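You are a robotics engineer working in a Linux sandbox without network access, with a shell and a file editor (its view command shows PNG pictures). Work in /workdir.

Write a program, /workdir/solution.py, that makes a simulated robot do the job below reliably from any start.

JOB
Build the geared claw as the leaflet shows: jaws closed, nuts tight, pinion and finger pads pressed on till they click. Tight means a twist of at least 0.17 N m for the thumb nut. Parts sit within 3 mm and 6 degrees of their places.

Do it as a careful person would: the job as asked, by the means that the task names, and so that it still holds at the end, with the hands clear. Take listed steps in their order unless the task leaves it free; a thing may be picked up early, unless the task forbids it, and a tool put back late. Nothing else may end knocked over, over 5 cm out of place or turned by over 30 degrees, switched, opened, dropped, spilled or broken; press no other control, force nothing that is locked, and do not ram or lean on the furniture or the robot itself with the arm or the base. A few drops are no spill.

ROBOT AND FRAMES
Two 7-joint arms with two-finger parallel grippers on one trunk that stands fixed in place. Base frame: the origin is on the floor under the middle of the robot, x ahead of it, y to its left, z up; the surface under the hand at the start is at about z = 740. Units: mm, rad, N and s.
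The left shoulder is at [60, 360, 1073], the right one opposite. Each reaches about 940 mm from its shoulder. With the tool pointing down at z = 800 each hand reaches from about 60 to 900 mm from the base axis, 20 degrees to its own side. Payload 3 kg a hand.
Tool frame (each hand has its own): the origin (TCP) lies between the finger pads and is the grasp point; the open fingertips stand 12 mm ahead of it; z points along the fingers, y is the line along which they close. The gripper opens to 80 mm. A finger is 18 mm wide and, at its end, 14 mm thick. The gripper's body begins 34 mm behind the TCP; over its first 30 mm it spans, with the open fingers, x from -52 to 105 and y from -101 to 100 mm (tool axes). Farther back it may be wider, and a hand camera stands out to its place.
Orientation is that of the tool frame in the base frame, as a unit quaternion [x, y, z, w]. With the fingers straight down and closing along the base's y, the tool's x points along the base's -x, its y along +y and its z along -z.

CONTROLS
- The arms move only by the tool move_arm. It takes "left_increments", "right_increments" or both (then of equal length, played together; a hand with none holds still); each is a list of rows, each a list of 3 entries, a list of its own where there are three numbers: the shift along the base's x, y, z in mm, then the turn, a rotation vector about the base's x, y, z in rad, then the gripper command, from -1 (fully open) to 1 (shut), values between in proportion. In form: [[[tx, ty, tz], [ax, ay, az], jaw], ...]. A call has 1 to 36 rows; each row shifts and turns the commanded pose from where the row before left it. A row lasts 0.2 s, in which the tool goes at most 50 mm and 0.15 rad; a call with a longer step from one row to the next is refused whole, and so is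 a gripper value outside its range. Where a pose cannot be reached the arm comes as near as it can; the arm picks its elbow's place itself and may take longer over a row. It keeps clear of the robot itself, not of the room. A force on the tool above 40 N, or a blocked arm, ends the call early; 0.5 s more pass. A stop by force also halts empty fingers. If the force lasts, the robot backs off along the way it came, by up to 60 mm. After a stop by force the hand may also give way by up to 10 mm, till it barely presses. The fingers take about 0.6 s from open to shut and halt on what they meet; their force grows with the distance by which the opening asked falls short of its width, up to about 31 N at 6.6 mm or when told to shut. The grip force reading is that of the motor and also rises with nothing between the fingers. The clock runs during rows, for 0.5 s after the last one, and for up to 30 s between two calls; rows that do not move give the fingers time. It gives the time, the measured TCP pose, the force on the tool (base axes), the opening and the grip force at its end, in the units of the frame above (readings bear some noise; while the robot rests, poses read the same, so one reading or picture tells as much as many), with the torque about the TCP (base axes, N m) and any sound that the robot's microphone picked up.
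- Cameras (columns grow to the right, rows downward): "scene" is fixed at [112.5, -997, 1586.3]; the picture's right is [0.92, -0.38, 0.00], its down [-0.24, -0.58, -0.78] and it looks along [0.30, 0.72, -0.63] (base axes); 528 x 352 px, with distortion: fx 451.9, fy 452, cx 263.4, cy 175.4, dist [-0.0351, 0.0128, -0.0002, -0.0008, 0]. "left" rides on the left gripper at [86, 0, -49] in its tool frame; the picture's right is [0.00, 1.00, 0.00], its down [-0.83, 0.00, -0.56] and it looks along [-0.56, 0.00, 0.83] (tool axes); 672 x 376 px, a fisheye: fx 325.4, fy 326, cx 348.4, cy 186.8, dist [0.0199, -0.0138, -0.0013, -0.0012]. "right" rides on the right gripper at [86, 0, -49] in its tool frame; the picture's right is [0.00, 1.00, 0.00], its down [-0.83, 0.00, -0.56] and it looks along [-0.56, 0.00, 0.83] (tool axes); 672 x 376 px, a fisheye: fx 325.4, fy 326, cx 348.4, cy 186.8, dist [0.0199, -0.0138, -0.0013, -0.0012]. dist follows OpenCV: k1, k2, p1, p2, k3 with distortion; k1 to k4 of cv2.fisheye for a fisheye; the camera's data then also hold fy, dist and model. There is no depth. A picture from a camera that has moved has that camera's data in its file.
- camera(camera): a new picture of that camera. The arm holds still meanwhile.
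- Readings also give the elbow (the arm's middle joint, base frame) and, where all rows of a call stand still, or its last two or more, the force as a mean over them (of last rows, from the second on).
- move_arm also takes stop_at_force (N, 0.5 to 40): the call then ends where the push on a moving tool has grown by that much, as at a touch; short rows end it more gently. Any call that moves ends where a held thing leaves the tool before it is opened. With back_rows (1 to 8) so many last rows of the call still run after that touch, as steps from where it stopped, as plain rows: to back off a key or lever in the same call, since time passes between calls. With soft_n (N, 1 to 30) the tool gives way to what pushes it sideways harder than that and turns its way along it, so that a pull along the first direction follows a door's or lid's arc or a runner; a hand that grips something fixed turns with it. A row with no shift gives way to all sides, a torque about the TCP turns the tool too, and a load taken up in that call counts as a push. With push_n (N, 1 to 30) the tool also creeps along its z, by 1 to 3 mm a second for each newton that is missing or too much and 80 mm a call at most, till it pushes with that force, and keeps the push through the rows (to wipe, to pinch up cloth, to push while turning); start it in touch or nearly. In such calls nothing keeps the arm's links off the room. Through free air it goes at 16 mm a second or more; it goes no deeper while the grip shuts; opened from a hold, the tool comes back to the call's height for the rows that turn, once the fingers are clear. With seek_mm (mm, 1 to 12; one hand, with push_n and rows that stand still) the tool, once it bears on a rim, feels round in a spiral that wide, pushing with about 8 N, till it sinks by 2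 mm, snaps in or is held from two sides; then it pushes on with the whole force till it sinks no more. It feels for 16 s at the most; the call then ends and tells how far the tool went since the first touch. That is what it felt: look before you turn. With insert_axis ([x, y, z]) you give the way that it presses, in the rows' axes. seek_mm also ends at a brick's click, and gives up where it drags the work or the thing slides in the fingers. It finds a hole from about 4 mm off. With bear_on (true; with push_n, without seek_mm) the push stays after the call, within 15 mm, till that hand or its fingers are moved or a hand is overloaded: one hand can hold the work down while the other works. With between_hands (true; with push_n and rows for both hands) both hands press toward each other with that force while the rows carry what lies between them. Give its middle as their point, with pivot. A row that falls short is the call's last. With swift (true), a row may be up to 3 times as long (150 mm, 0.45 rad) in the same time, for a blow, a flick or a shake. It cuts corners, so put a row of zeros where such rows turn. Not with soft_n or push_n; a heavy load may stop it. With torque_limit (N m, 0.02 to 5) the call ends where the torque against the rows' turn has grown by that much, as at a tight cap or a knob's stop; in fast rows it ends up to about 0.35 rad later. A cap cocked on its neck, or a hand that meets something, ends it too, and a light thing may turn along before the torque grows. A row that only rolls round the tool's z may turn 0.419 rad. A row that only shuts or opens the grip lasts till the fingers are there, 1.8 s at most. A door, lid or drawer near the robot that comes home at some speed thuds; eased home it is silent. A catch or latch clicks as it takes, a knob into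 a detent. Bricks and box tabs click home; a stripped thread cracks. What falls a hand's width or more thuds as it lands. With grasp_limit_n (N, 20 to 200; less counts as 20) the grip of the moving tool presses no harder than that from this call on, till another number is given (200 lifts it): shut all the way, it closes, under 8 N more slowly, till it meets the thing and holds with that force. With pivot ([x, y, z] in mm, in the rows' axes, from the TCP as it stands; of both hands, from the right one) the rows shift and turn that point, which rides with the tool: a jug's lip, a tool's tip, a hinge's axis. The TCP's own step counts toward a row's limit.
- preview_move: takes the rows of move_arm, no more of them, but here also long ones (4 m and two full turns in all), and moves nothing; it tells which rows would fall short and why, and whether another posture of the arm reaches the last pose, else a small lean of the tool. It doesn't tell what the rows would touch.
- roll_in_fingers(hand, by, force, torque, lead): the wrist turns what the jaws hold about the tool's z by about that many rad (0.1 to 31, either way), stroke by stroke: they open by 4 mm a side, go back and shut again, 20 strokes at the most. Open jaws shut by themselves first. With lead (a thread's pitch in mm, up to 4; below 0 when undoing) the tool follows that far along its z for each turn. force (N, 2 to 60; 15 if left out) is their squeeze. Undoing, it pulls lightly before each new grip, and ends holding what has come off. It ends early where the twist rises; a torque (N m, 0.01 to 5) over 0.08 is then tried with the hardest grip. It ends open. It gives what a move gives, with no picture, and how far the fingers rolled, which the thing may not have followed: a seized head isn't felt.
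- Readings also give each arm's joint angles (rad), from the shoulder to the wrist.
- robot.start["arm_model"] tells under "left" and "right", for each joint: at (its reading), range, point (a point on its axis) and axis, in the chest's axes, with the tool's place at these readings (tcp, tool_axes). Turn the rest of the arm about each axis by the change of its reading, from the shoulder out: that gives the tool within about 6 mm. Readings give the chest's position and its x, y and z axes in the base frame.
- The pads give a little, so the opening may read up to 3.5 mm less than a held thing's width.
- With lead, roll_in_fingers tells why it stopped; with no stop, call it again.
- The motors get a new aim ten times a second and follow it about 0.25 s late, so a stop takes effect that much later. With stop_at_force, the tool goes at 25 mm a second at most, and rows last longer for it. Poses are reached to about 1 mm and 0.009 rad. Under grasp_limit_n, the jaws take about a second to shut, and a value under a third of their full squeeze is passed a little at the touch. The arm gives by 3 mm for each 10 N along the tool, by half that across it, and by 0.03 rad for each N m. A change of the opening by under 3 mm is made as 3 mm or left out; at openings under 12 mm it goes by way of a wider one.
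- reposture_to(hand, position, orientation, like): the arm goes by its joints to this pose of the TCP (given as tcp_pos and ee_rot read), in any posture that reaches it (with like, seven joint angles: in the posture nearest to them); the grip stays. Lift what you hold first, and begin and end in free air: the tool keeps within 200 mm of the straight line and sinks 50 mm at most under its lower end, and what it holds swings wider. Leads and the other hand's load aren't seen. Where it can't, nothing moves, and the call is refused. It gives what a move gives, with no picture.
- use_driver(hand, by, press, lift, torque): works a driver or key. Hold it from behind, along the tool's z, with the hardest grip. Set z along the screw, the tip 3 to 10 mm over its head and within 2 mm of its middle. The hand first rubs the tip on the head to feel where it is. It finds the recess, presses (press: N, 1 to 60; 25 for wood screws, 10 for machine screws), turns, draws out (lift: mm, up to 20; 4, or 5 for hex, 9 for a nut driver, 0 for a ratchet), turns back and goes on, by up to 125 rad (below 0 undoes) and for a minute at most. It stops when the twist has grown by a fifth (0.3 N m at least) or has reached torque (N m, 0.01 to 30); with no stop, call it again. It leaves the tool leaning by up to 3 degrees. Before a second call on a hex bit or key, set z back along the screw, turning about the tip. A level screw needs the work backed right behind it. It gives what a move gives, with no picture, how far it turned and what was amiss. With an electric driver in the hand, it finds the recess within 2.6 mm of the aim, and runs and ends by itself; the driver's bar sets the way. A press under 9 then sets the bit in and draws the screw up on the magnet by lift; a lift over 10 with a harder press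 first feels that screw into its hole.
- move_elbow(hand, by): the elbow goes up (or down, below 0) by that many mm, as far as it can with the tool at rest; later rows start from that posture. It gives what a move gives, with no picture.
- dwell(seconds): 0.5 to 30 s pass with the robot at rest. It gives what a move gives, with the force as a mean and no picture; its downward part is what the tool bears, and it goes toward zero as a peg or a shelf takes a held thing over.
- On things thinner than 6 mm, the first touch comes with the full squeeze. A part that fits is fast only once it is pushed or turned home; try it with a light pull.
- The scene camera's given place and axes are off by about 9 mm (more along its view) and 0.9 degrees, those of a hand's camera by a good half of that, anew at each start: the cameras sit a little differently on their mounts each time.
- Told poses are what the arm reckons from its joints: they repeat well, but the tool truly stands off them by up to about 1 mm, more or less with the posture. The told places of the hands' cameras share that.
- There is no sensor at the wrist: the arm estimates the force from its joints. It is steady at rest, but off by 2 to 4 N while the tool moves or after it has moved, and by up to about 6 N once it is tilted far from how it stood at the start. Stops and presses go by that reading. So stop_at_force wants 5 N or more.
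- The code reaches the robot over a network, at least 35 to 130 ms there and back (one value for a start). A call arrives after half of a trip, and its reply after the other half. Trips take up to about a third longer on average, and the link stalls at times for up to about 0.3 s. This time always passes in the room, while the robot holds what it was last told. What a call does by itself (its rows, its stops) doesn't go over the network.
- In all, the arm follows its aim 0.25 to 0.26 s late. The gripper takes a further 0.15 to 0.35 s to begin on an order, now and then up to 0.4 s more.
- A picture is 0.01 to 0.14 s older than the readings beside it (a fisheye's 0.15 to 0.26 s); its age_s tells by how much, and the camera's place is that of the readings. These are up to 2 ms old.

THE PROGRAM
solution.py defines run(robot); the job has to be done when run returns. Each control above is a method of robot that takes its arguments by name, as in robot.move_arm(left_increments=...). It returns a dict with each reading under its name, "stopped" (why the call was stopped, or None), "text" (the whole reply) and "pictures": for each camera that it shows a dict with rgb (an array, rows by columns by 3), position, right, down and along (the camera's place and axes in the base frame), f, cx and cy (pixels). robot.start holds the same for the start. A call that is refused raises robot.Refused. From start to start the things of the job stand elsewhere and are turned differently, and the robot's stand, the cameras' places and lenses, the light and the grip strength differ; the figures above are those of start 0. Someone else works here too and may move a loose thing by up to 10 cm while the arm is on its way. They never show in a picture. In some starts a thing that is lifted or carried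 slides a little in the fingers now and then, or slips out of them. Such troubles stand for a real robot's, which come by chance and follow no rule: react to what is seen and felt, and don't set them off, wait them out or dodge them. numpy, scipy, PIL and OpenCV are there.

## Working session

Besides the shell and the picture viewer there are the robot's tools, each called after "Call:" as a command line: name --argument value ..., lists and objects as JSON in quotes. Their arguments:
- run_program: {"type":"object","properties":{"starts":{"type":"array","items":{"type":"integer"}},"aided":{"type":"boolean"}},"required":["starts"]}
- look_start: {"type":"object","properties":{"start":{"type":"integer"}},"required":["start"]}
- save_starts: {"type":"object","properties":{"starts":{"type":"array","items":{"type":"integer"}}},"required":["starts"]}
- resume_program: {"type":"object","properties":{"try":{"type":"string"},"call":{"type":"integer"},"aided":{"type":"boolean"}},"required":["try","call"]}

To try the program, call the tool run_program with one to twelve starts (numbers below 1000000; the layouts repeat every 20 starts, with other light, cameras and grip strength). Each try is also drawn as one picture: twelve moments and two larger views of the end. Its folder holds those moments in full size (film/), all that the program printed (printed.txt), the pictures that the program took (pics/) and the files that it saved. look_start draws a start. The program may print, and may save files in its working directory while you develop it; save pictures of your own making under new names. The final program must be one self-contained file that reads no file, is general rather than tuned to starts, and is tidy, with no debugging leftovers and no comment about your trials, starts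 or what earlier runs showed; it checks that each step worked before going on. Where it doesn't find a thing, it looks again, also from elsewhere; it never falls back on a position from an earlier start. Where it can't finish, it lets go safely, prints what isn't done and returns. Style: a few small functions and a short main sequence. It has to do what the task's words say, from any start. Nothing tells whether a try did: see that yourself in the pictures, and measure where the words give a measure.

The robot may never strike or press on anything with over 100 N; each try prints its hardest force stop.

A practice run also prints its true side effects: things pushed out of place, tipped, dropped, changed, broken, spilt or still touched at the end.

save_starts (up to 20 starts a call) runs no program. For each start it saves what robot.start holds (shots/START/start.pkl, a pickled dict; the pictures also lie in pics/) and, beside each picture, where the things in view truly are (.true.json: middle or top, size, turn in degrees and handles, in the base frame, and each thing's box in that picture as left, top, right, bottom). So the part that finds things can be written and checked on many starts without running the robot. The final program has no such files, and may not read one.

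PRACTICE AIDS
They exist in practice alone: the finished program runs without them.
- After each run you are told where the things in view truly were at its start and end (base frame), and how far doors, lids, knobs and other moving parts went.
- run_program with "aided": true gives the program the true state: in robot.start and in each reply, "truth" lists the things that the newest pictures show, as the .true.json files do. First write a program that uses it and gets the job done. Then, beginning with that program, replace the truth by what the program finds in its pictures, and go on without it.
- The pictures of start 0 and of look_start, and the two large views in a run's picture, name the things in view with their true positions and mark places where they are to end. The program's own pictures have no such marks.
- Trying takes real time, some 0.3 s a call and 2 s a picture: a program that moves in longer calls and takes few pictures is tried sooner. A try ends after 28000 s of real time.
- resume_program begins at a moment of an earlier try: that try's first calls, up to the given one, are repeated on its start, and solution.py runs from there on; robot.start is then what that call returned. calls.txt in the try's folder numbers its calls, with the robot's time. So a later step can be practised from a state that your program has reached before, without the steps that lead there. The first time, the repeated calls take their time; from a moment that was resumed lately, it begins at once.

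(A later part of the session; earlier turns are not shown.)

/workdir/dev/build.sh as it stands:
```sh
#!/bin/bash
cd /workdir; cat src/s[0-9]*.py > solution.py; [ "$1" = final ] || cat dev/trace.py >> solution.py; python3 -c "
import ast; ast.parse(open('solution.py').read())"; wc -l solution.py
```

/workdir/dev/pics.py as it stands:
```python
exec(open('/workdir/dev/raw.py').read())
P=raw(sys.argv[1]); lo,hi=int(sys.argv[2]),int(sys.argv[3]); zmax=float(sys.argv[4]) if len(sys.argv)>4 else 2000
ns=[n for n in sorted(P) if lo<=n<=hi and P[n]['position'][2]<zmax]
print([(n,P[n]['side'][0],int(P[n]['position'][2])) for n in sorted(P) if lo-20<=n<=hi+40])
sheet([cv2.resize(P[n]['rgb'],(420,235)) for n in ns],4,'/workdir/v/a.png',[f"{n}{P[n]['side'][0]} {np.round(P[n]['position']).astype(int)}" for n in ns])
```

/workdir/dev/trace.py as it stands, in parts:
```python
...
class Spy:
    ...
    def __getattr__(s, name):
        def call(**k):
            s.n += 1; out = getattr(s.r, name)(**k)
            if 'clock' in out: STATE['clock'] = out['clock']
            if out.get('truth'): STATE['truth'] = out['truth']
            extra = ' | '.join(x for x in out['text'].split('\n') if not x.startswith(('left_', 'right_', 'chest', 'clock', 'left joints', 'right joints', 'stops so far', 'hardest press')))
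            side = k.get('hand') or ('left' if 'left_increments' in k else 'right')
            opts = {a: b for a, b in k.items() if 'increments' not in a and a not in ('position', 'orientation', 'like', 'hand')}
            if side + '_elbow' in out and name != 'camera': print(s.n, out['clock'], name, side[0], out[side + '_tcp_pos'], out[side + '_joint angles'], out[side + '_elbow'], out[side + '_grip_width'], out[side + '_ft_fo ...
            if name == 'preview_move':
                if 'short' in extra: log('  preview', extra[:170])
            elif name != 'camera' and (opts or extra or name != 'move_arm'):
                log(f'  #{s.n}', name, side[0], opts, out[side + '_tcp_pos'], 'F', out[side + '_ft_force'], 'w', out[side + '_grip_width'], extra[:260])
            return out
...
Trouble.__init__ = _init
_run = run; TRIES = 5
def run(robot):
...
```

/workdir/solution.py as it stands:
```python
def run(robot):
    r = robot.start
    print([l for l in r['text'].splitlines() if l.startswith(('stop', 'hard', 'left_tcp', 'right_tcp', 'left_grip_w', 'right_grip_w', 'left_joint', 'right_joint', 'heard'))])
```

Call:
resume_program --try "022_start114" --call 169

```text
start 114: the program ran to its end; ended at 417 s after 0 calls; force stops 0; side effects: none; picture: runs/027_start114/film.png
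truly, at the start (base frame, mm): micro servo middle [401.0, 125.0, 770.0], turned -170.0 degrees; bridge plate middle [355.0, -240.0, 765.0], turned -90.0 degrees; red jaw middle [496.0, 170.0, 771.0], turned -90.0 degrees; nylon spacer middle [405.0, 181.0, 759.0], turned -142.0 degrees; green jaw middle [496.0, -210.0, 771.0], turned -90.0 degrees; nylon spacer middle [292.0, 298.0, 752.0], turned 149.0 degrees; white pinion middle [511.0, -115.0, 764.0], turned -98.0 degrees; thumb nut middle [629.0, -170.0, 746.0], turned 112.0 degrees; finger pad middle [396.0, 92.0, 761.0], turned -134.0 degrees; thumb nut middle [313.0, -86.0, 760.0], turned -79.0 degrees; finger pad middle [504.0, 74.0, 761.0], turned 125.0 degrees; geared claw leaflet middle [765.0, -74.0, 873.0], turned -94.0 degrees; claw base middle [470.0, -20.0, 786.0], turned -90.0 degrees; claw project board middle [440.0, -20.0, 751.0], turned -90.0 degrees; purple t-shirt middle [918.0, -350.0, 1085.0], its own corners (two of the hem, then the upper outer ends) [[969.0, -361.0, 1052.0], [963.0, -324.0, 1051.0], [891.0, -291.0, 1051.0], [924.0, -461.0, 1057.0]], the middle of its top edge [870.0, -363.0, 1051.0], 17% lying open
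truly, at the end (base frame, mm): micro servo middle [530.0, 0.0, 778.0], turned -90.0 degrees; bridge plate middle [355.0, -240.0, 765.0], turned -90.0 degrees; red jaw middle [454.0, 6.0, 804.0], turned -91.0 degrees; nylon spacer middle [488.0, 5.0, 783.0], turned -142.0 degrees; green jaw middle [496.0, -210.0, 771.0], turned -90.0 degrees; nylon spacer middle [488.0, -42.0, 783.0], turned -32.0 degrees; white pinion middle [511.0, -115.0, 764.0], turned -98.0 degrees; thumb nut middle [629.0, -170.0, 746.0], turned 112.0 degrees; finger pad middle [396.0, 92.0, 761.0], turned -134.0 degrees; thumb nut middle [313.0, -86.0, 760.0], turned -79.0 degrees; finger pad middle [504.0, 74.0, 761.0], turned 125.0 degrees; claw base middle [469.0, -19.0, 786.0], turned -90.0 degrees; claw project board middle [440.0, -20.0, 751.0], turned -90.0 degrees; geared claw leaflet middle [765.0, -74.0, 873.0], turned -94.0 degrees
['left_tcp_pos: [429.0, 439.7, 1258.7]', 'left_grip_width: 79.9', 'left_joint angles: [-0.124, -0.553, -0.065, 2.128, -0.031, 1.566, -0.182]', 'right_tcp_pos: [498.0, -216.4, 828.8]', 'right_grip_width: 24.8', 'right_joint angles: [1.049, 0.307, -0.66, 2.508, 0.457, 0.426, -0.215]']
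```

```bash
cd /workdir && dev/build.sh final; awk '{printf "%s:%s:%s ", $1,int($2),substr($4,1,4)}' runs/022_start119/calls.txt | tr ' ' '\n' | awk -F: '$1>195&&$1<305' | tr '\n' ' '; python3 dev/pics.py 022_start119 255 325 940
```

```text
1588 solution.py
196:490:move 197:492:move 198:495:repo 199:503:move 200:506:move 201:507:move 202:509:move 203:516:move 204:521:move 205:521:came 206:526:move 207:526:came 208:528:prev 209:532:move 210:532:came 211:533:move 212:536:move 213:537:move 214:539:move 215:543:move 216:543:came 217:546:move 218:547:move 219:609:roll 220:669:roll 221:738:roll 222:764:roll 223:765:move 224:767:move 225:771:move 226:771:came 227:776:move 228:776:came 229:782:move 230:782:came 231:787:move 232:787:came 233:789:prev 234:794:move 235:794:came 236:796:move 237:798:move 238:800:move 239:802:move 240:805:move 241:805:came 242:807:move 243:809:move 244:871:roll 245:931:roll 246:999:roll 247:1059:roll 248:1101:roll 249:1104:roll 250:1105:move 251:1106:move 252:1113:move 253:1118:move 254:1118:came 255:1123:move 256:1123:came 257:1127:move 258:1127:came 259:1130:move 260:1131:came 261:1134:move 262:1134:came 263:1138:move 264:1143:move 265:1143:came 266:1144:move 267:1148:repo 268:1152:move 269:1152:came 270:1157:move 271:1157:came 272:1160:move 273:1160:came 274:1164:move 275:1164:came 276:1186:move 277:1191:move 278:1191:came 279:1195:move 280:1196:came 281:1200:prev 282:1205:move 283:1205:came 284:1206:move 285:1208:move 286:1249:roll 287:1251:move 288:1253:move 289:1257:move 290:1257:came 291:1262:move 292:1262:came 293:1268:move 294:1268:came 295:1273:move 296:1273:came 297:1278:move 298:1286:move 299:1288:move 300:1290:move 301:1291:move 302:1293:move 303:1298:move 304:1298:came [(241, 'l', 914), (243, 'l', 914), (246, 'l', 851), (252, 'l', 892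), (266, 'l', 914), (268, 'l', 914), (271, 'l', 915), (273, 'l', 913), (276, 'l', 850), (282, 'l', 893), (300, 'r', 957), (302, 'r', 987), (304, 'r', 1026), (306, 'r', 1070), (308, 'r', 1069), (311, 'l', 955), (315, 'l', 985), (317, 'l', 1026), (319, 'l', 1069), (321, 'l', 1069), (325, 'r', 914), (327, 'r', 915), (330, 'r', 901), (338, 'r', 914), (340, 'r', 914), (342, 'r', 914), (344, 'r', 914), (352, 'l', 913), (354, 'l', 913), (360, 'r', 915), (362, 'r', 914), (365, 'r', 857)]
```

View /workdir/v/a.png

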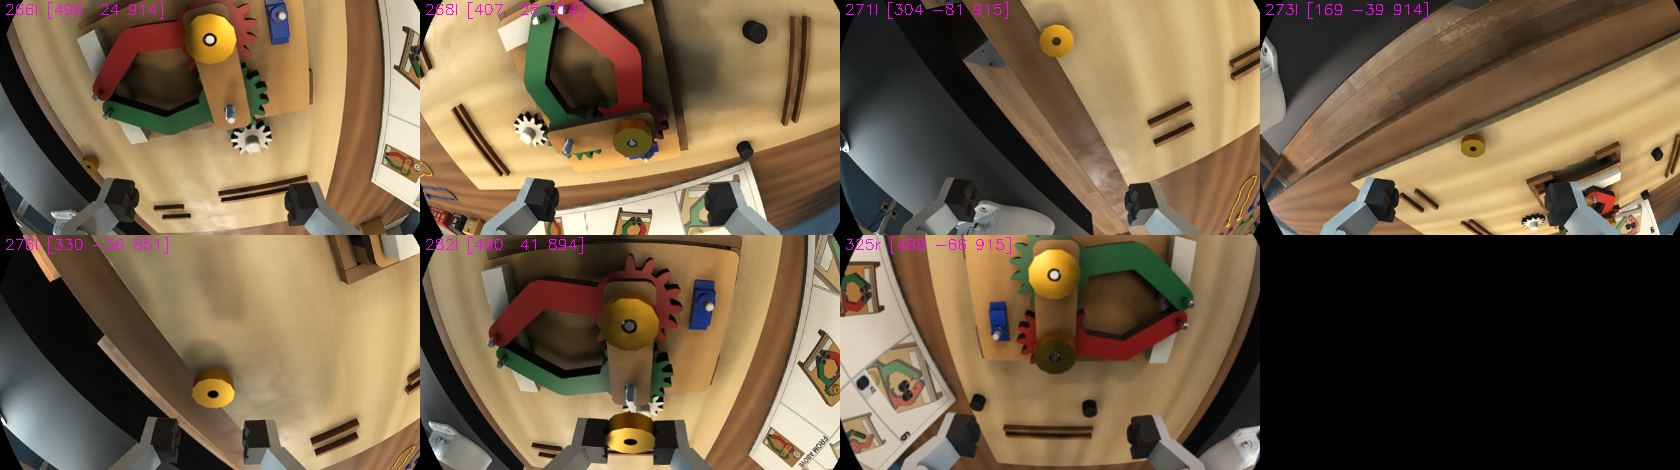

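```bash
cd /workdir && sed -i 's/_run = run; TRIES = 5/_run = run/' dev/trace.py && sed -i "s/'left joints', 'right joints', 'stops so far', 'hardest press')/'left joints', 'right joints', 'hardest press') + ('stops so far',) * (x == STATE.get('stops', 'stops so far: 0'))/; s/            side = k.get('hand') or/            STATE['stops'] = next((x for x in out['text'].split('\\\\n') if x.startswith('stops so far')), STATE.get('stops', 'stops so far: 0'))\n            side = k.get('hand') or/" dev/trace.py && sed -n 14,22p dev/trace.py | cut -c1-330; sed -i 's/ s\/(\\| )?stops so far: \[0-9\]+\/\/;//' dev/tr.sh; cat dev/tr.sh | cut -c1-300; dev/build.sh
```

```text
            s.n += 1; out = getattr(s.r, name)(**k)
            if 'clock' in out: STATE['clock'] = out['clock']
            if out.get('truth'): STATE['truth'] = out['truth']
            extra = ' | '.join(x for x in out['text'].split('\n') if not x.startswith(('left_', 'right_', 'chest', 'clock', 'left joints', 'right joints', 'hardest press') + ('stops so far',) * (x == STATE.get('stops', 'stops so far: 0'))))
            STATE['stops'] = next((x for x in out['text'].split('\n') if x.startswith('stops so far')), STATE.get('stops', 'stops so far: 0'))
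            side = k.get('hand') or ('left' if 'left_increments' in k else 'right')
            opts = {a: b for a, b in k.items() if 'increments' not in a and a not in ('position', 'orientation', 'like', 'hand')}
            if side + '_elbow' in out and name != 'camera': print(s.n, out['clock'], name, side[0], out[side + '_tcp_pos'], out[side + '_joint angles'], out[side + '_elbow'], out[side + '_grip_width'], out[side + '_ft_force'], file=JOINTS, flush=True)
            if name == 'preview_move':
#!/bin/bash
# compact trace: tr.sh run_start [from] [to]
sed -E 's/(left|right) joints allow a turn about the tool.s z of: \[[^]]*\]//; s/the force on the tool changed by as much as was asked; the commanded.*/FORCE/; s/ \((left|right) hand\)//; s/ cpu[0-9]$//; s/[ |]+$//; s/stop_at_force/saf/; s/move_arm //; s/, /,/g; s/  +/ /g' /workdir/runs/$1/trace.txt
1649 solution.py
```

Call:
run_program --starts '[141,146,147,153,155,156,157,150]' --aided true

```text
start 141: the program ran to its end; ended at 1098 s after 315 calls; force stops 0; side effects: none; picture: runs/028_start141/film.png
truly, at the start (base frame, mm): micro servo middle [675.0, 138.0, 770.0], turned -19.0 degrees; bridge plate middle [455.0, -190.0, 765.0], turned -90.0 degrees; red jaw middle [596.0, 220.0, 771.0], turned -90.0 degrees; nylon spacer middle [512.0, 256.0, 759.0], turned 175.0 degrees; green jaw middle [596.0, -160.0, 771.0], turned -90.0 degrees; nylon spacer middle [381.0, -23.0, 759.0], turned 0.0 degrees; white pinion middle [444.0, 62.0, 764.0], turned 36.0 degrees; thumb nut middle [690.0, -155.0, 760.0], turned -144.0 degrees; finger pad middle [545.0, 166.0, 761.0], turned 108.0 degrees; thumb nut middle [698.0, -107.0, 760.0], turned 29.0 degrees; finger pad middle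 [499.0, 134.0, 761.0], turned -2.0 degrees; purple t-shirt middle [1018.0, -300.0, 1085.0], its own corners (two of the hem, then the upper outer ends) [[1069.0, -311.0, 1052.0], [1063.0, -274.0, 1051.0], [991.0, -241.0, 1051.0], [1024.0, -411.0, 1057.0]], the middle of its top edge [970.0, -313.0, 1051.0], 17% lying open; claw base middle [570.0, 30.0, 786.0], turned -90.0 degrees; geared claw leaflet middle [869.0, 63.0, 873.0], turned -87.0 degrees; claw project board middle [540.0, 30.0, 751.0], turned -90.0 degrees
truly, at the end (base frame, mm): bridge plate middle [590.0, 30.0, 801.0], turned -90.0 degrees; red jaw middle [557.0, 54.0, 798.0], turned -89.0 degrees; green jaw middle [557.0, 6.0, 798.0], turned -90.0 degrees; white pinion middle [632.0, 54.0, 798.0], turned 89.0 degrees; thumb nut middle [590.0, 6.0, 811.0], turned -141.0 degrees; finger pad middle [504.0, 21.0, 805.0], turned 108.0 degrees; thumb nut middle [590.0, 54.0, 811.0], turned 8.0 degrees; finger pad middle [505.0, 38.0, 805.0], turned 29.0 degrees
The claw is built.

start 146: the program ran to its end; ended at 1714 s after 470 calls; force stops 0; side effects: none; picture: runs/028_start146/film.png
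truly, at the start (base frame, mm): micro servo middle [580.0, -164.0, 770.0], turned 73.0 degrees; bridge plate middle [355.0, -340.0, 765.0], turned -90.0 degrees; red jaw middle [496.0, 70.0, 771.0], turned -90.0 degrees; nylon spacer middle [576.0, 130.0, 759.0], turned -168.0 degrees; green jaw middle [496.0, -310.0, 771.0], turned -90.0 degrees; nylon spacer middle [405.0, 165.0, 759.0], turned 0.0 degrees; white pinion middle [334.0, -183.0, 764.0], turned 153.0 degrees; thumb nut middle [268.0, -66.0, 746.0], turned 159.0 degrees; finger pad middle [444.0, -15.0, 761.0], turned -5.0 degrees; thumb nut middle [425.0, -246.0, 760.0], turned -103.0 degrees; finger pad middle [536.0, -5.0, 761.0], turned -73.0 degrees; claw base middle [470.0, -120.0, 786.0], turned -90.0 degrees; geared claw leaflet middle [762.0, -167.0, 873.0], turned -92.0 degrees; claw project board middle [440.0, -120.0, 751.0], turned -90.0 degrees; orange t-shirt middle [912.0, 301.0, 1085.0], its own corners (two of the hem, then the upper outer ends) [[885.0, 343.0, 1051.0], [922.0, 304.0, 1051.0], [888.0, 192.0, 1051.0], [878.0, 270.0, 1051.0]], the middle of its top edge [897.0, 279.0, 1120.0], 16% lying open
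truly, at the end (base frame, mm): micro servo middle [531.0, -102.0, 778.0], turned -90.0 degrees; bridge plate middle [355.0, -340.0, 765.0], turned -90.0 degrees; red jaw middle [455.0, -98.0, 798.0], turned -88.0 degrees; green jaw middle [455.0, -145.0, 802.0], turned -91.0 degrees; white pinion middle [334.0, -183.0, 764.0], turned 153.0 degrees; thumb nut middle [268.0, -66.0, 746.0], turned 159.0 degrees; finger pad middle [444.0, -15.0, 761.0], turned -5.0 degrees; thumb nut middle [425.0, -246.0, 760.0], turned -103.0 degrees; finger pad middle [536.0, -5.0, 761.0], turned -73.0 degrees
green jaw: it has caught and turned in the fingers
green jaw: it does not sit right
green jaw: it does not sit right
green jaw: the green jaw is not where it was
green jaw: the green jaw is not where it was
green jaw: the green jaw is not where it was
green jaw: the green jaw is not where it was
green jaw: the part was not found
Not finished: the green jaw could not be fitted. Not fitted: green jaw, bridge, left thumb nut, right thumb nut, pinion, red finger pad, green finger pad.

start 147: the program ran to its end; ended at 1228 s after 360 calls; force stops 0; side effects: none; picture: runs/028_start147/film.png
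truly, at the start (base frame, mm): micro servo middle [584.0, 46.0, 770.0], turned -26.0 degrees; bridge plate middle [355.0, -290.0, 765.0], turned -90.0 degrees; red jaw middle [496.0, 120.0, 771.0], turned -90.0 degrees; nylon spacer middle [315.0, 101.0, 759.0], turned -82.0 degrees; green jaw middle [496.0, -260.0, 771.0], turned -90.0 degrees; nylon spacer middle [290.0, -59.0, 759.0], turned -28.0 degrees; white pinion middle [540.0, -180.0, 764.0], turned -90.0 degrees; thumb nut middle [347.0, -183.0, 760.0], turned 68.0 degrees; finger pad middle [576.0, -34.0, 761.0], turned -107.0 degrees; thumb nut middle [330.0, 59.0, 760.0], turned -140.0 degrees; finger pad middle [427.0, 28.0, 761.0], turned -162.0 degrees; claw base middle [470.0, -70.0, 786.0], turned -90.0 degrees; claw project board middle [440.0, -70.0, 751.0], turned -90.0 degrees; geared claw leaflet middle [774.0, -44.0, 873.0], turned -83.0 degrees; orange t-shirt middle [912.0, 351.0, 1085.0], its own corners (two of the hem, then the upper outer ends) [[885.0, 393.0, 1051.0], [922.0, 354.0, 1051.0], [888.0, 242.0, 1051.0], [878.0, 320.0, 1051.0]], the middle of its top edge [897.0, 329.0, 1120.0], 16% lying open
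truly, at the end (base frame, mm): micro servo middle [532.0, -51.0, 778.0], turned -91.0 degrees; bridge plate middle [489.0, -71.0, 801.0], turned -91.0 degrees; red jaw middle [456.0, -46.0, 798.0], turned -90.0 degrees; green jaw middle [455.0, -93.0, 798.0], turned -91.0 degrees; white pinion middle [532.0, -46.0, 798.0], turned -122.0 degrees; thumb nut middle [489.0, -94.0, 811.0], turned 72.0 degrees; finger pad middle [403.0, -78.0, 805.0], turned 162.0 degrees; thumb nut middle [489.0, -46.0, 811.0], turned -162.0 degrees; finger pad middle [404.0, -60.0, 805.0], turned -161.0 degrees
right spacer: the spacer has moved
The claw is built.

start 153: the program ran to its end; ended at 1463 s after 448 calls; force stops 0; side effects: none; picture: runs/028_start153/film.png
truly, at the start (base frame, mm): micro servo middle [583.0, -100.0, 770.0], turned 59.0 degrees; bridge plate middle [355.0, -290.0, 765.0], turned -90.0 degrees; red jaw middle [496.0, 120.0, 771.0], turned -90.0 degrees; nylon spacer middle [494.0, 175.0, 759.0], turned -10.0 degrees; green jaw middle [496.0, -260.0, 771.0], turned -90.0 degrees; nylon spacer middle [257.0, -178.0, 745.0], turned -178.0 degrees; white pinion middle [438.0, -162.0, 764.0], turned 174.0 degrees; thumb nut middle [314.0, -212.0, 760.0], turned -170.0 degrees; finger pad middle [474.0, 65.0, 761.0], turned -86.0 degrees; thumb nut middle [492.0, -180.0, 760.0], turned -176.0 degrees; finger pad middle [579.0, -36.0, 761.0], turned -15.0 degrees; purple t-shirt middle [918.0, -400.0, 1085.0], its own corners (two of the hem, then the upper outer ends) [[969.0, -411.0, 1052.0], [963.0, -374.0, 1051.0], [891.0, -341.0, 1051.0], [924.0, -512.0, 1057.0]], the middle of its top edge [869.0, -413.0, 1051.0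], 17% lying open; orange t-shirt middle [912.0, 351.0, 1085.0], its own corners (two of the hem, then the upper outer ends) [[885.0, 393.0, 1051.0], [922.0, 354.0, 1051.0], [888.0, 242.0, 1051.0], [878.0, 320.0, 1051.0]], the middle of its top edge [897.0, 329.0, 1120.0], 16% lying open; geared claw leaflet middle [774.0, -24.0, 873.0], turned -80.0 degrees; claw base middle [470.0, -70.0, 786.0], turned -90.0 degrees; claw project board middle [440.0, -70.0, 751.0], turned -90.0 degrees
truly, at the end (base frame, mm): micro servo middle [531.0, -49.0, 778.0], turned -89.0 degrees; bridge plate middle [488.0, -69.0, 801.0], turned -90.0 degrees; red jaw middle [455.0, -45.0, 798.0], turned -89.0 degrees; green jaw middle [455.0, -93.0, 798.0], turned -90.0 degrees; white pinion middle [531.0, -44.0, 798.0], turned 120.0 degrees; thumb nut middle [489.0, -93.0, 811.0], turned -168.0 degrees; finger pad middle [403.0, -61.0, 805.0], turned -82.0 degrees; thumb nut middle [489.0, -45.0, 811.0], turned 128.0 degrees; finger pad middle [403.0, -78.0, 805.0], turned -109.0 degrees
pinion: it does not go on
pinion: it does not go on
The claw is built.

start 155: the program ran to its end; ended at 1123 s after 319 calls; force stops 0; side effects: none; picture: runs/028_start155/film.png
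truly, at the start (base frame, mm): micro servo middle [580.0, 9.0, 770.0], turned 131.0 degrees; bridge plate middle [355.0, -240.0, 765.0], turned -90.0 degrees; red jaw middle [496.0, 170.0, 771.0], turned -90.0 degrees; nylon spacer middle [318.0, 319.0, 745.0], turned 174.0 degrees; green jaw middle [496.0, -210.0, 771.0], turned -90.0 degrees; nylon spacer middle [295.0, -132.0, 759.0], turned 13.0 degrees; white pinion middle [540.0, -130.0, 764.0], turned -90.0 degrees; thumb nut middle [310.0, 51.0, 760.0], turned 35.0 degrees; finger pad middle [491.0, 76.0, 761.0], turned -79.0 degrees; thumb nut middle [300.0, -306.0, 760.0], turned -36.0 degrees; finger pad middle [390.0, 95.0, 761.0], turned 90.0 degrees; purple t-shirt middle [918.0, -350.0, 1085.0], its own corners (two of the hem, then the upper outer ends) [[969.0, -361.0, 1052.0], [963.0, -324.0, 1051.0], [891.0, -291.0, 1051.0], [924.0, -461.0, 1057.0]], the middle of its top edge [870.0, -363.0, 1051.0], 17% lying open; geared claw leaflet middle [738.0, -34.0, 873.0], turned -96.0 degrees; orange t-shirt middle [912.0, 401.0, 1085.0], its own corners (two of the hem, then the upper outer ends) [[885.0, 443.0, 1051.0], [922.0, 404.0, 1051.0], [888.0, 292.0, 1051.0], [878.0, 370.0, 1051.0]], the middle of its top edge [897.0, 379.0, 1120.0], 16% lying open; claw base middle [470.0, -20.0, 786.0], turned -90.0 degrees; claw project board middle [440.0, -20.0, 751.0], turned -90.0 degrees
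truly, at the end (base frame, mm): bridge plate middle [488.0, -21.0, 801.0], turned -90.0 degrees; red jaw middle [455.0, 2.0, 798.0], turned -89.0 degrees; green jaw middle [455.0, -45.0, 798.0], turned -89.0 degrees; white pinion middle [530.0, 3.0, 798.0], turned -121.0 degrees; thumb nut middle [488.0, 3.0, 811.0], turned -54.0 degrees; finger pad middle [403.0, -31.0, 805.0], turned -78.0 degrees; thumb nut middle [488.0, -45.0, 811.0], turned 63.0 degrees; finger pad middle [403.0, -14.0, 805.0], turned 88.0 degrees
The claw is built.

start 156: the program ran to its end; ended at 1151 s after 333 calls; force stops 0; side effects: none; picture: runs/028_start156/film.png
truly, at the start (base frame, mm): micro servo middle [640.0, 140.0, 770.0], turned -90.0 degrees; bridge plate middle [455.0, -190.0, 765.0], turned -90.0 degrees; red jaw middle [596.0, 220.0, 771.0], turned -90.0 degrees; nylon spacer middle [529.0, 300.0, 759.0], turned 53.0 degrees; green jaw middle [596.0, -160.0, 771.0], turned -90.0 degrees; nylon spacer middle [406.0, 321.0, 759.0], turned 118.0 degrees; white pinion middle [640.0, -80.0, 764.0], turned -90.0 degrees; thumb nut middle [390.0, -32.0, 760.0], turned -25.0 degrees; finger pad middle [588.0, 150.0, 761.0], turned -142.0 degrees; thumb nut middle [416.0, 88.0, 760.0], turned 74.0 degrees; finger pad middle [528.0, 158.0, 761.0], turned 6.0 degrees; claw base middle [570.0, 30.0, 786.0], turned -90.0 degrees; claw project board middle [540.0, 30.0, 751.0], turned -90.0 degrees; purple t-shirt middle [1018.0, -300.0, 1085.0], its own corners (two of the hem, then the upper outer ends) [[1069.0, -311.0, 1052.0], [1063.0, -274.0, 1051.0], [991.0, -241.0, 1051.0], [1024.0, -411.0, 1057.0]], the middle of its top edge [970.0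, -313.0, 1051.0], 17% lying open; geared claw leaflet middle [861.0, 22.0, 873.0], turned -86.0 degrees
truly, at the end (base frame, mm): micro servo middle [632.0, 50.0, 778.0], turned -89.0 degrees; bridge plate middle [590.0, 31.0, 801.0], turned -89.0 degrees; red jaw middle [555.0, 53.0, 798.0], turned -88.0 degrees; green jaw middle [556.0, 5.0, 798.0], turned -89.0 degrees; white pinion middle [632.0, 55.0, 798.0], turned -149.0 degrees; thumb nut middle [590.0, 6.0, 811.0], turned -51.0 degrees; finger pad middle [504.0, 19.0, 805.0], turned -170.0 degrees; thumb nut middle [589.0, 54.0, 811.0], turned 39.0 degrees; finger pad middle [504.0, 37.0, 805.0], turned 6.0 degrees
right thumb nut: the thumb nut has moved
The claw is built.

start 157: the program ran to its end; ended at 1175 s after 382 calls; force stops 0; side effects: none; picture: runs/028_start157/film.png
truly, at the start (base frame, mm): micro servo middle [703.0, 119.0, 770.0], turned -13.0 degrees; bridge plate middle [555.0, -240.0, 765.0], turned -90.0 degrees; red jaw middle [696.0, 170.0, 771.0], turned -90.0 degrees; nylon spacer middle [612.0, 243.0, 759.0], turned 16.0 degrees; green jaw middle [696.0, -210.0, 771.0], turned -90.0 degrees; nylon spacer middle [482.0, 151.0, 759.0], turned -158.0 degrees; white pinion middle [740.0, -130.0, 764.0], turned -90.0 degrees; thumb nut middle [534.0, -148.0, 760.0], turned -25.0 degrees; finger pad middle [631.0, 114.0, 761.0], turned -85.0 degrees; thumb nut middle [457.0, -233.0, 746.0], turned 66.0 degrees; finger pad middle [778.0, 81.0, 761.0], turned 168.0 degrees; claw base middle [670.0, -20.0, 786.0], turned -90.0 degrees; claw project board middle [640.0, -20.0, 751.0], turned -90.0 degrees; geared claw leaflet middle [930.0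, -65.0, 873.0], turned -88.0 degrees
truly, at the end (base frame, mm): micro servo middle [579.0, 215.0, 778.0], turned -81.0 degrees; bridge plate middle [555.0, -240.0, 765.0], turned -90.0 degrees; red jaw middle [504.0, 208.0, 798.0], turned -80.0 degrees; green jaw middle [656.0, -41.0, 763.0], turned -95.0 degrees; nylon spacer middle [544.0, 166.0, 783.0], turned -150.0 degrees; white pinion middle [740.0, -130.0, 764.0], turned -90.0 degrees; thumb nut middle [534.0, -148.0, 760.0], turned -25.0 degrees; finger pad middle [631.0, 114.0, 761.0], turned -85.0 degrees; thumb nut middle [457.0, -233.0, 746.0], turned 66.0 degrees; finger pad middle [778.0, 81.0, 761.0], turned 168.0 degrees
green jaw: it has caught and turned in the fingers
green jaw: it does not sit right
green jaw: the part was not found
green jaw: the part was not found
green jaw: the part was not found
green jaw: the part was not found
green jaw: the part was not found
green jaw: the part was not found
Not finished: the green jaw could not be fitted. Not fitted: green jaw, bridge, left thumb nut, right thumb nut, pinion, red finger pad, green finger pad.

start 150: the program ran to its end; ended at 1598 s after 486 calls; force stops 0; side effects: none; picture: runs/028_start150/film.png
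truly, at the start (base frame, mm): micro servo middle [617.0, 65.0, 770.0], turned -143.0 degrees; bridge plate middle [405.0, -290.0, 765.0], turned -90.0 degrees; red jaw middle [546.0, 120.0, 771.0], turned -90.0 degrees; nylon spacer middle [343.0, 16.0, 759.0], turned 14.0 degrees; green jaw middle [546.0, -260.0, 771.0], turned -90.0 degrees; nylon spacer middle [346.0, 57.0, 759.0], turned 67.0 degrees; white pinion middle [376.0, -109.0, 764.0], turned 89.0 degrees; thumb nut middle [316.0, -334.0, 746.0], turned 44.0 degrees; finger pad middle [633.0, -103.0, 761.0], turned 77.0 degrees; thumb nut middle [678.0, -162.0, 746.0], turned -162.0 degrees; finger pad middle [440.0, 45.0, 761.0], turned 90.0 degrees; claw base middle [520.0, -70.0, 786.0], turned -90.0 degrees; claw project board middle [490.0, -70.0, 751.0], turned -90.0 degrees; geared claw leaflet middle [789.0, -101.0, 873.0], turned -87.0 degrees
truly, at the end (base frame, mm): bridge plate middle [540.0, -69.0, 801.0], turned -90.0 degrees; red jaw middle [506.0, -45.0, 798.0], turned -90.0 degrees; green jaw middle [506.0, -93.0, 798.0], turned -90.0 degrees; nylon spacer middle [539.0, -93.0, 783.0], turned 37.0 degrees; white pinion middle [582.0, -46.0, 798.0], turned 30.0 degrees; thumb nut middle [539.0, -93.0, 811.0], turned -127.0 degrees; finger pad middle [454.0, -78.0, 805.0], turned 167.0 degrees; thumb nut middle [539.0, -45.0, 811.0], turned -119.0 degrees; finger pad middle [453.0, -60.0, 805.0], turned 122.0 degrees
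right spacer: the spacer has moved
red jaw: it does not sit right
The claw is built.
```

```bash
cd /workdir && sed -i 's/^sed -E \(.*\)trace.txt$/sed -E \1trace.txt | grep -vE "#[0-9]+ [lr] \\{\\} \\[[^]]*\\] F \\[[^]]*\\] w [0-9.]+$" | awk -v a=${2:-0} -v b=${3:-99999} '"'"'{t=substr($1,2)+0; if(t>=a\&\&t<=b)print}'"'"' | cut -c1-${W:-250}/' dev/tr.sh; wc -l dev/tr.sh; for s in 146 157; do echo "#### $s"; W=290 dev/tr.sh 028_start$s | awk '/= green jaw 0/{f=1} /= green jaw 3/{f=0} f' | grep -v "survey\|reach_for\|reposture" | head -42; done
```

```text
3 dev/tr.sh
#### 146
[384] ===== green jaw 0 call 152
[399] examine 2 views (530.1,-310.0,761.7|y0.4,l0.0) q0.64 fill0.81
[405] make_plan right seats=True pick(498.1,-316.8,775.7|[12. -0. 0.]) e0.49 place(456.5,-151.0,801.8|[12. 0. 0.]) e0.46 grip[0. 0. 9.5] lean>0
[418] pick_up w15.2 held[-32.87 0.03 14.09]
[421] check_load d[ 0.45 0.18 -0.31] rot[-0. 0.25 0.16] m0.70
[421] follow_claw (470.2,-120.1,778.2|y0.1,l0.0) ser(61.0,18.6,-16.0|y-1.2,l0.0) red(18.6,24.0,10.0|y1.1,l0.0)
[424] goal (456.9,-150.3,801.9|[11. -0. -0.]) at (457.3,-151.1,835.2|[11. -0. 0.])
[427] #170 r {'saf': 7} [457.1,-149.9,812.6] F [-0.3,-0.8,0.8] w 15.2 stopped in row 10: FORCE
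[428] #171 r {'saf': 7} [456.7,-150.5,812.1] F [-1.6,-2.6,1.8] w 15.2 stopped in row 4: FORCE
[435] #172 r {'push_n': 12,'seek_mm': 4} [456.4,-151.4,804.4] F [-0.4,0.4,2.3] w 15.3 the right tool went since the first touch: [-0.7,-1.0,-7.6] | stopped in row 3: it sank and bears again,or is held from two sides; the commanded pose is now the measured one
[435] check_load d[-0.12 -0.32 -3.07] rot[-1.01 -3.41 0.47] m0.61
[435] TROUBLE it has caught and turned in the fingers
[495] ===== green jaw 1 call 201
[539] examine 2 views (323.1,91.5,753.7|y68.4,l0.0) q0.67 fill0.79
[539] make_plan right seats=True pick(317.5,59.3,767.7|[80. -0. 0.]) e0.28 place(456.7,-150.1,802.2|[11. -0. 0.]) e0.46 grip[0. 0. 9.5] lean>0
[554] pick_up w15.2 held[-32.79 0.03 13.88]
[558] check_load d[ 0.45 0.13 -0.52] rot[-0. 0.01 0.31] m0.71
[558] follow_claw (470.3,-119.4,778.2|y0.6,l0.0) ser(61.0,18.6,-16.0|y-1.2,l0.0) red(18.7,24.2,10.0|y1.5,l0.0)
[560] goal (457.4,-149.6,801.5|[11. -0. -0.]) at (457.0,-149.8,834.5|[11. -0. 0.])
[563] #217 r {'saf': 7} [457.7,-149.5,812.5] F [-0.2,-0.6,-0.7] w 15.2 stopped in row 10: FORCE
[564] #218 r {'saf': 7} [457.1,-149.0,812.3] F [-0.8,-2.8,-1.1] w 15.2 stopped in row 3: FORCE
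[570] #219 r {'push_n': 12,'seek_mm': 4} [457.6,-149.7,805.6] F [1.5,-0.1,3.9] w 15.3 the right tool went since the first touch: [0.2,-0.4,-6.8] | stopped in row 3: it sank and bears again,or is held from two sides; the commanded pose is now the measured one
[570] check_load d[ 0.27 -0.07 1.26] rot[-0.93 2.44 0.24] m0.54
[583] follow_claw (471.1,-119.9,778.0|y0.3,l0.0) ser(61.1,18.5,-16.0|y-1.9,l0.0) red(18.2,24.4,10.0|y1.9,l0.0)
[583] misfit 3.26
[583] TROUBLE it does not sit right
[632] ===== green jaw 2 call 249
[730] examine 4 views (489.5,-143.5,789.7|y-2.0,l5.8) q0.65 fill0.80 cpu68
[730] follow_claw (471.1,-119.9,778.0|y0.3,l0.0) ser(61.1,18.7,-16.0|y-0.9,l0.0) red(18.3,24.2,10.0|y2.0,l0.0)
[730] misfit 2.88
[730] make_plan right seats=True pick(458.3,-149.8,803.2|[10. 4. 5.]) e0.44 place(457.7,-149.5,799.5|[10. -0. 0.]) e0.45 grip[0. 0. 7.] lean>0
[775] pick_up w15.2 held[-32.3 0.03 11.86]
[778] check_load d[ 0.37 0.1 -0.33] rot[-0. 0.13 0.44] m0.69
[778] follow_claw (471.0,-119.3,778.1|y0.3,l0.0) ser(61.1,18.7,-16.0|y-0.9,l0.0) red(18.2,24.2,10.0|y1.9,l0.0)
[780] goal (458.3,-149.1,799.6|[10. -0. -0.]) at (458.7,-148.8,833.4|[11. -0. 0.])
[783] #272 r {'saf': 7} [458.2,-149.6,809.8] F [0.6,-0.6,0.5] w 15.2 stopped in row 11: FORCE
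[784] #273 r {'saf': 7} [457.9,-148.8,807.1] F [-3.5,-1.6,-1.9] w 15.3 stopped in row 4: FORCE
[785] #274 r {'saf': 7} [457.8,-148.7,805.6] F [0.2,-0.7,-0.7] w 15.3 stopped in row 3: FORCE
[793] #275 r {'push_n': 12,'seek_mm': 4} [457.0,-151.1,803.2] F [-0.7,1.2,-1.0] w 15.3 the right tool went since the first touch: [-1.2,-2.4,-1.9] | stopped in row 3: it sank and bears again,or is held from two sides; the commanded pose is now the measured one
[793] check_load d[ 0.31 -0.01 1.77] rot[-1.1 3.63 0.09] m0.56
[806] follow_claw (470.3,-121.0,778.1|y0.1,l0.0) ser(61.2,18.7,-16.0|y-0.3,l0.0) red(18.3,24.4,10.0|y1.7,l0.0)
[806] misfit 2.99
#### 157
[316] ===== green jaw 0 call 127
[332] examine 2 views (729.9,-209.8,762.1|y0.1,l0.0) q0.67 fill0.78
[332] make_plan right seats=True pick(697.9,-216.5,776.1|[12. -0. -0.]) e0.43 place(656.0,-51.6,802.4|[12. -0. 0.]) e0.49 grip[0. 0. 9.5] lean>0
[346] pick_up w15.3 held[-33.09 0.03 14.04]
[349] check_load d[ 0.56 -0.08 -0.13] rot[-0. 0.4 0.06] m0.65
[349] follow_claw (670.1,-19.8,778.3|y0.1,l0.0) ser(60.6,19.1,-16.0|y-0.5,l0.0) red(18.7,23.8,10.0|y0.4,l0.0)
[351] goal (656.7,-50.1,802.0|[11. -0. -0.]) at (656.7,-51.0,834.2|[11. -0. -0.])
[354] #143 r {'saf': 7} [656.6,-49.6,811.8] F [3.6,-1.1,3.4] w 15.3 stopped in row 10: FORCE
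[355] #144 r {'saf': 7} [657.1,-49.5,812.0] F [2.7,-0.8,2.6] w 15.3 stopped in row 3: FORCE
[358] #145 r {'push_n': 12,'seek_mm': 4} [657.4,-49.9,805.3] F [1.1,-0.6,4.1] w 15.3 the right tool went since the first touch: [0.2,-0.2,-6.3] | stopped in row 3: it sank and bears again,or is held from two sides; the commanded pose is now the measured one
[358] check_load d[ 0.49 -0.1 1.6 ] rot[-1.23 3.01 0.16] m0.48
[358] TROUBLE it has caught and turned in the fingers
[366] #149 r {'saf': 7} [511.3,152.7,810.5] F [2.7,0.6,1.2] w 15.3 stopped in row 4: FORCE
[367] #150 r {'saf': 7} [510.9,153.0,802.3] F [0.6,0.6,1.1] w 15.3 stopped in row 5: FORCE
[368] #151 r {'saf': 7} [511.9,153.0,801.7] F [-0.3,1.2,1.5] w 15.3 stopped in row 4: FORCE
[368] TROUBLE something lies in the way
[374] #153 r {'saf': 7} [515.7,158.0,808.2] F [0.6,0.6,1.0] w 15.3 stopped in row 4: FORCE
[375] #154 r {'saf': 7} [515.6,158.2,808.3] F [0.4,1.3,1.5] w 15.3 stopped in row 3: FORCE
[375] TROUBLE something lies in the way
[381] #156 r {'saf': 7} [513.6,164.4,803.8] F [2.5,0.1,0.4] w 15.3 stopped in row 5: FORCE
[382] #157 r {'saf': 7} [513.6,163.9,802.1] F [1.5,-0.1,-0.1] w 15.3 stopped in row 4: FORCE
[383] #158 r {'saf': 7} [514.9,163.7,800.6] F [1.0,-0.6,1.3] w 15.3 stopped in row 3: FORCE
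[383] TROUBLE something lies in the way
[386] #159 r {'saf': 7} [514.4,163.9,799.4] F [0.3,0.1,1.6] w 15.3 stopped in row 3: FORCE
[438] ===== green jaw 1 call 183
[518] examine 4 views (487.6,185.0,795.1|y127.7,l13.4) q0.64 fill0.63 cpu55
[518] make_plan left seats=True pick(513.5,162.3,798.9|[-40. 13. 3.]) e0.19 place(656.7,-50.2,799.8|[-169. 0. 0.]) e0.71 grip[ 0. -0. 7.] lean>0
[556] pick_up w15.3 held[32.5 -0.03 11.27]
[562] check_load d[ 0.13 -0.13 0.32] rot[ 0. -0.3 0.1] m0.70
[562] follow_claw (670.0,-21.3,778.4|y0.9,l0.0) ser(60.6,19.1,-16.0|y-0.5,l0.0) red(18.7,23.9,10.0|y5.5,l0.0)
[565] goal (656.6,-49.2,799.8|[-173. 0. 0.]) at (656.9,-49.0,832.6|[-173. 0. -0.])
[568] check_load d[ 0.05 -0.03 -0.06] rot[-0. 0.05 0.08] m0.71
[581] follow_claw (670.6,-20.3,777.2|y0.0,l0.0) ser(60.6,19.0,-16.0|y-0.5,l0.0) red(18.8,23.7,10.0|y-18.5,l0.0)
[581] misfit inf
[581] TROUBLE it does not sit right
[636] ===== green jaw 2 call 233
[636] TROUBLE the part was not found
```

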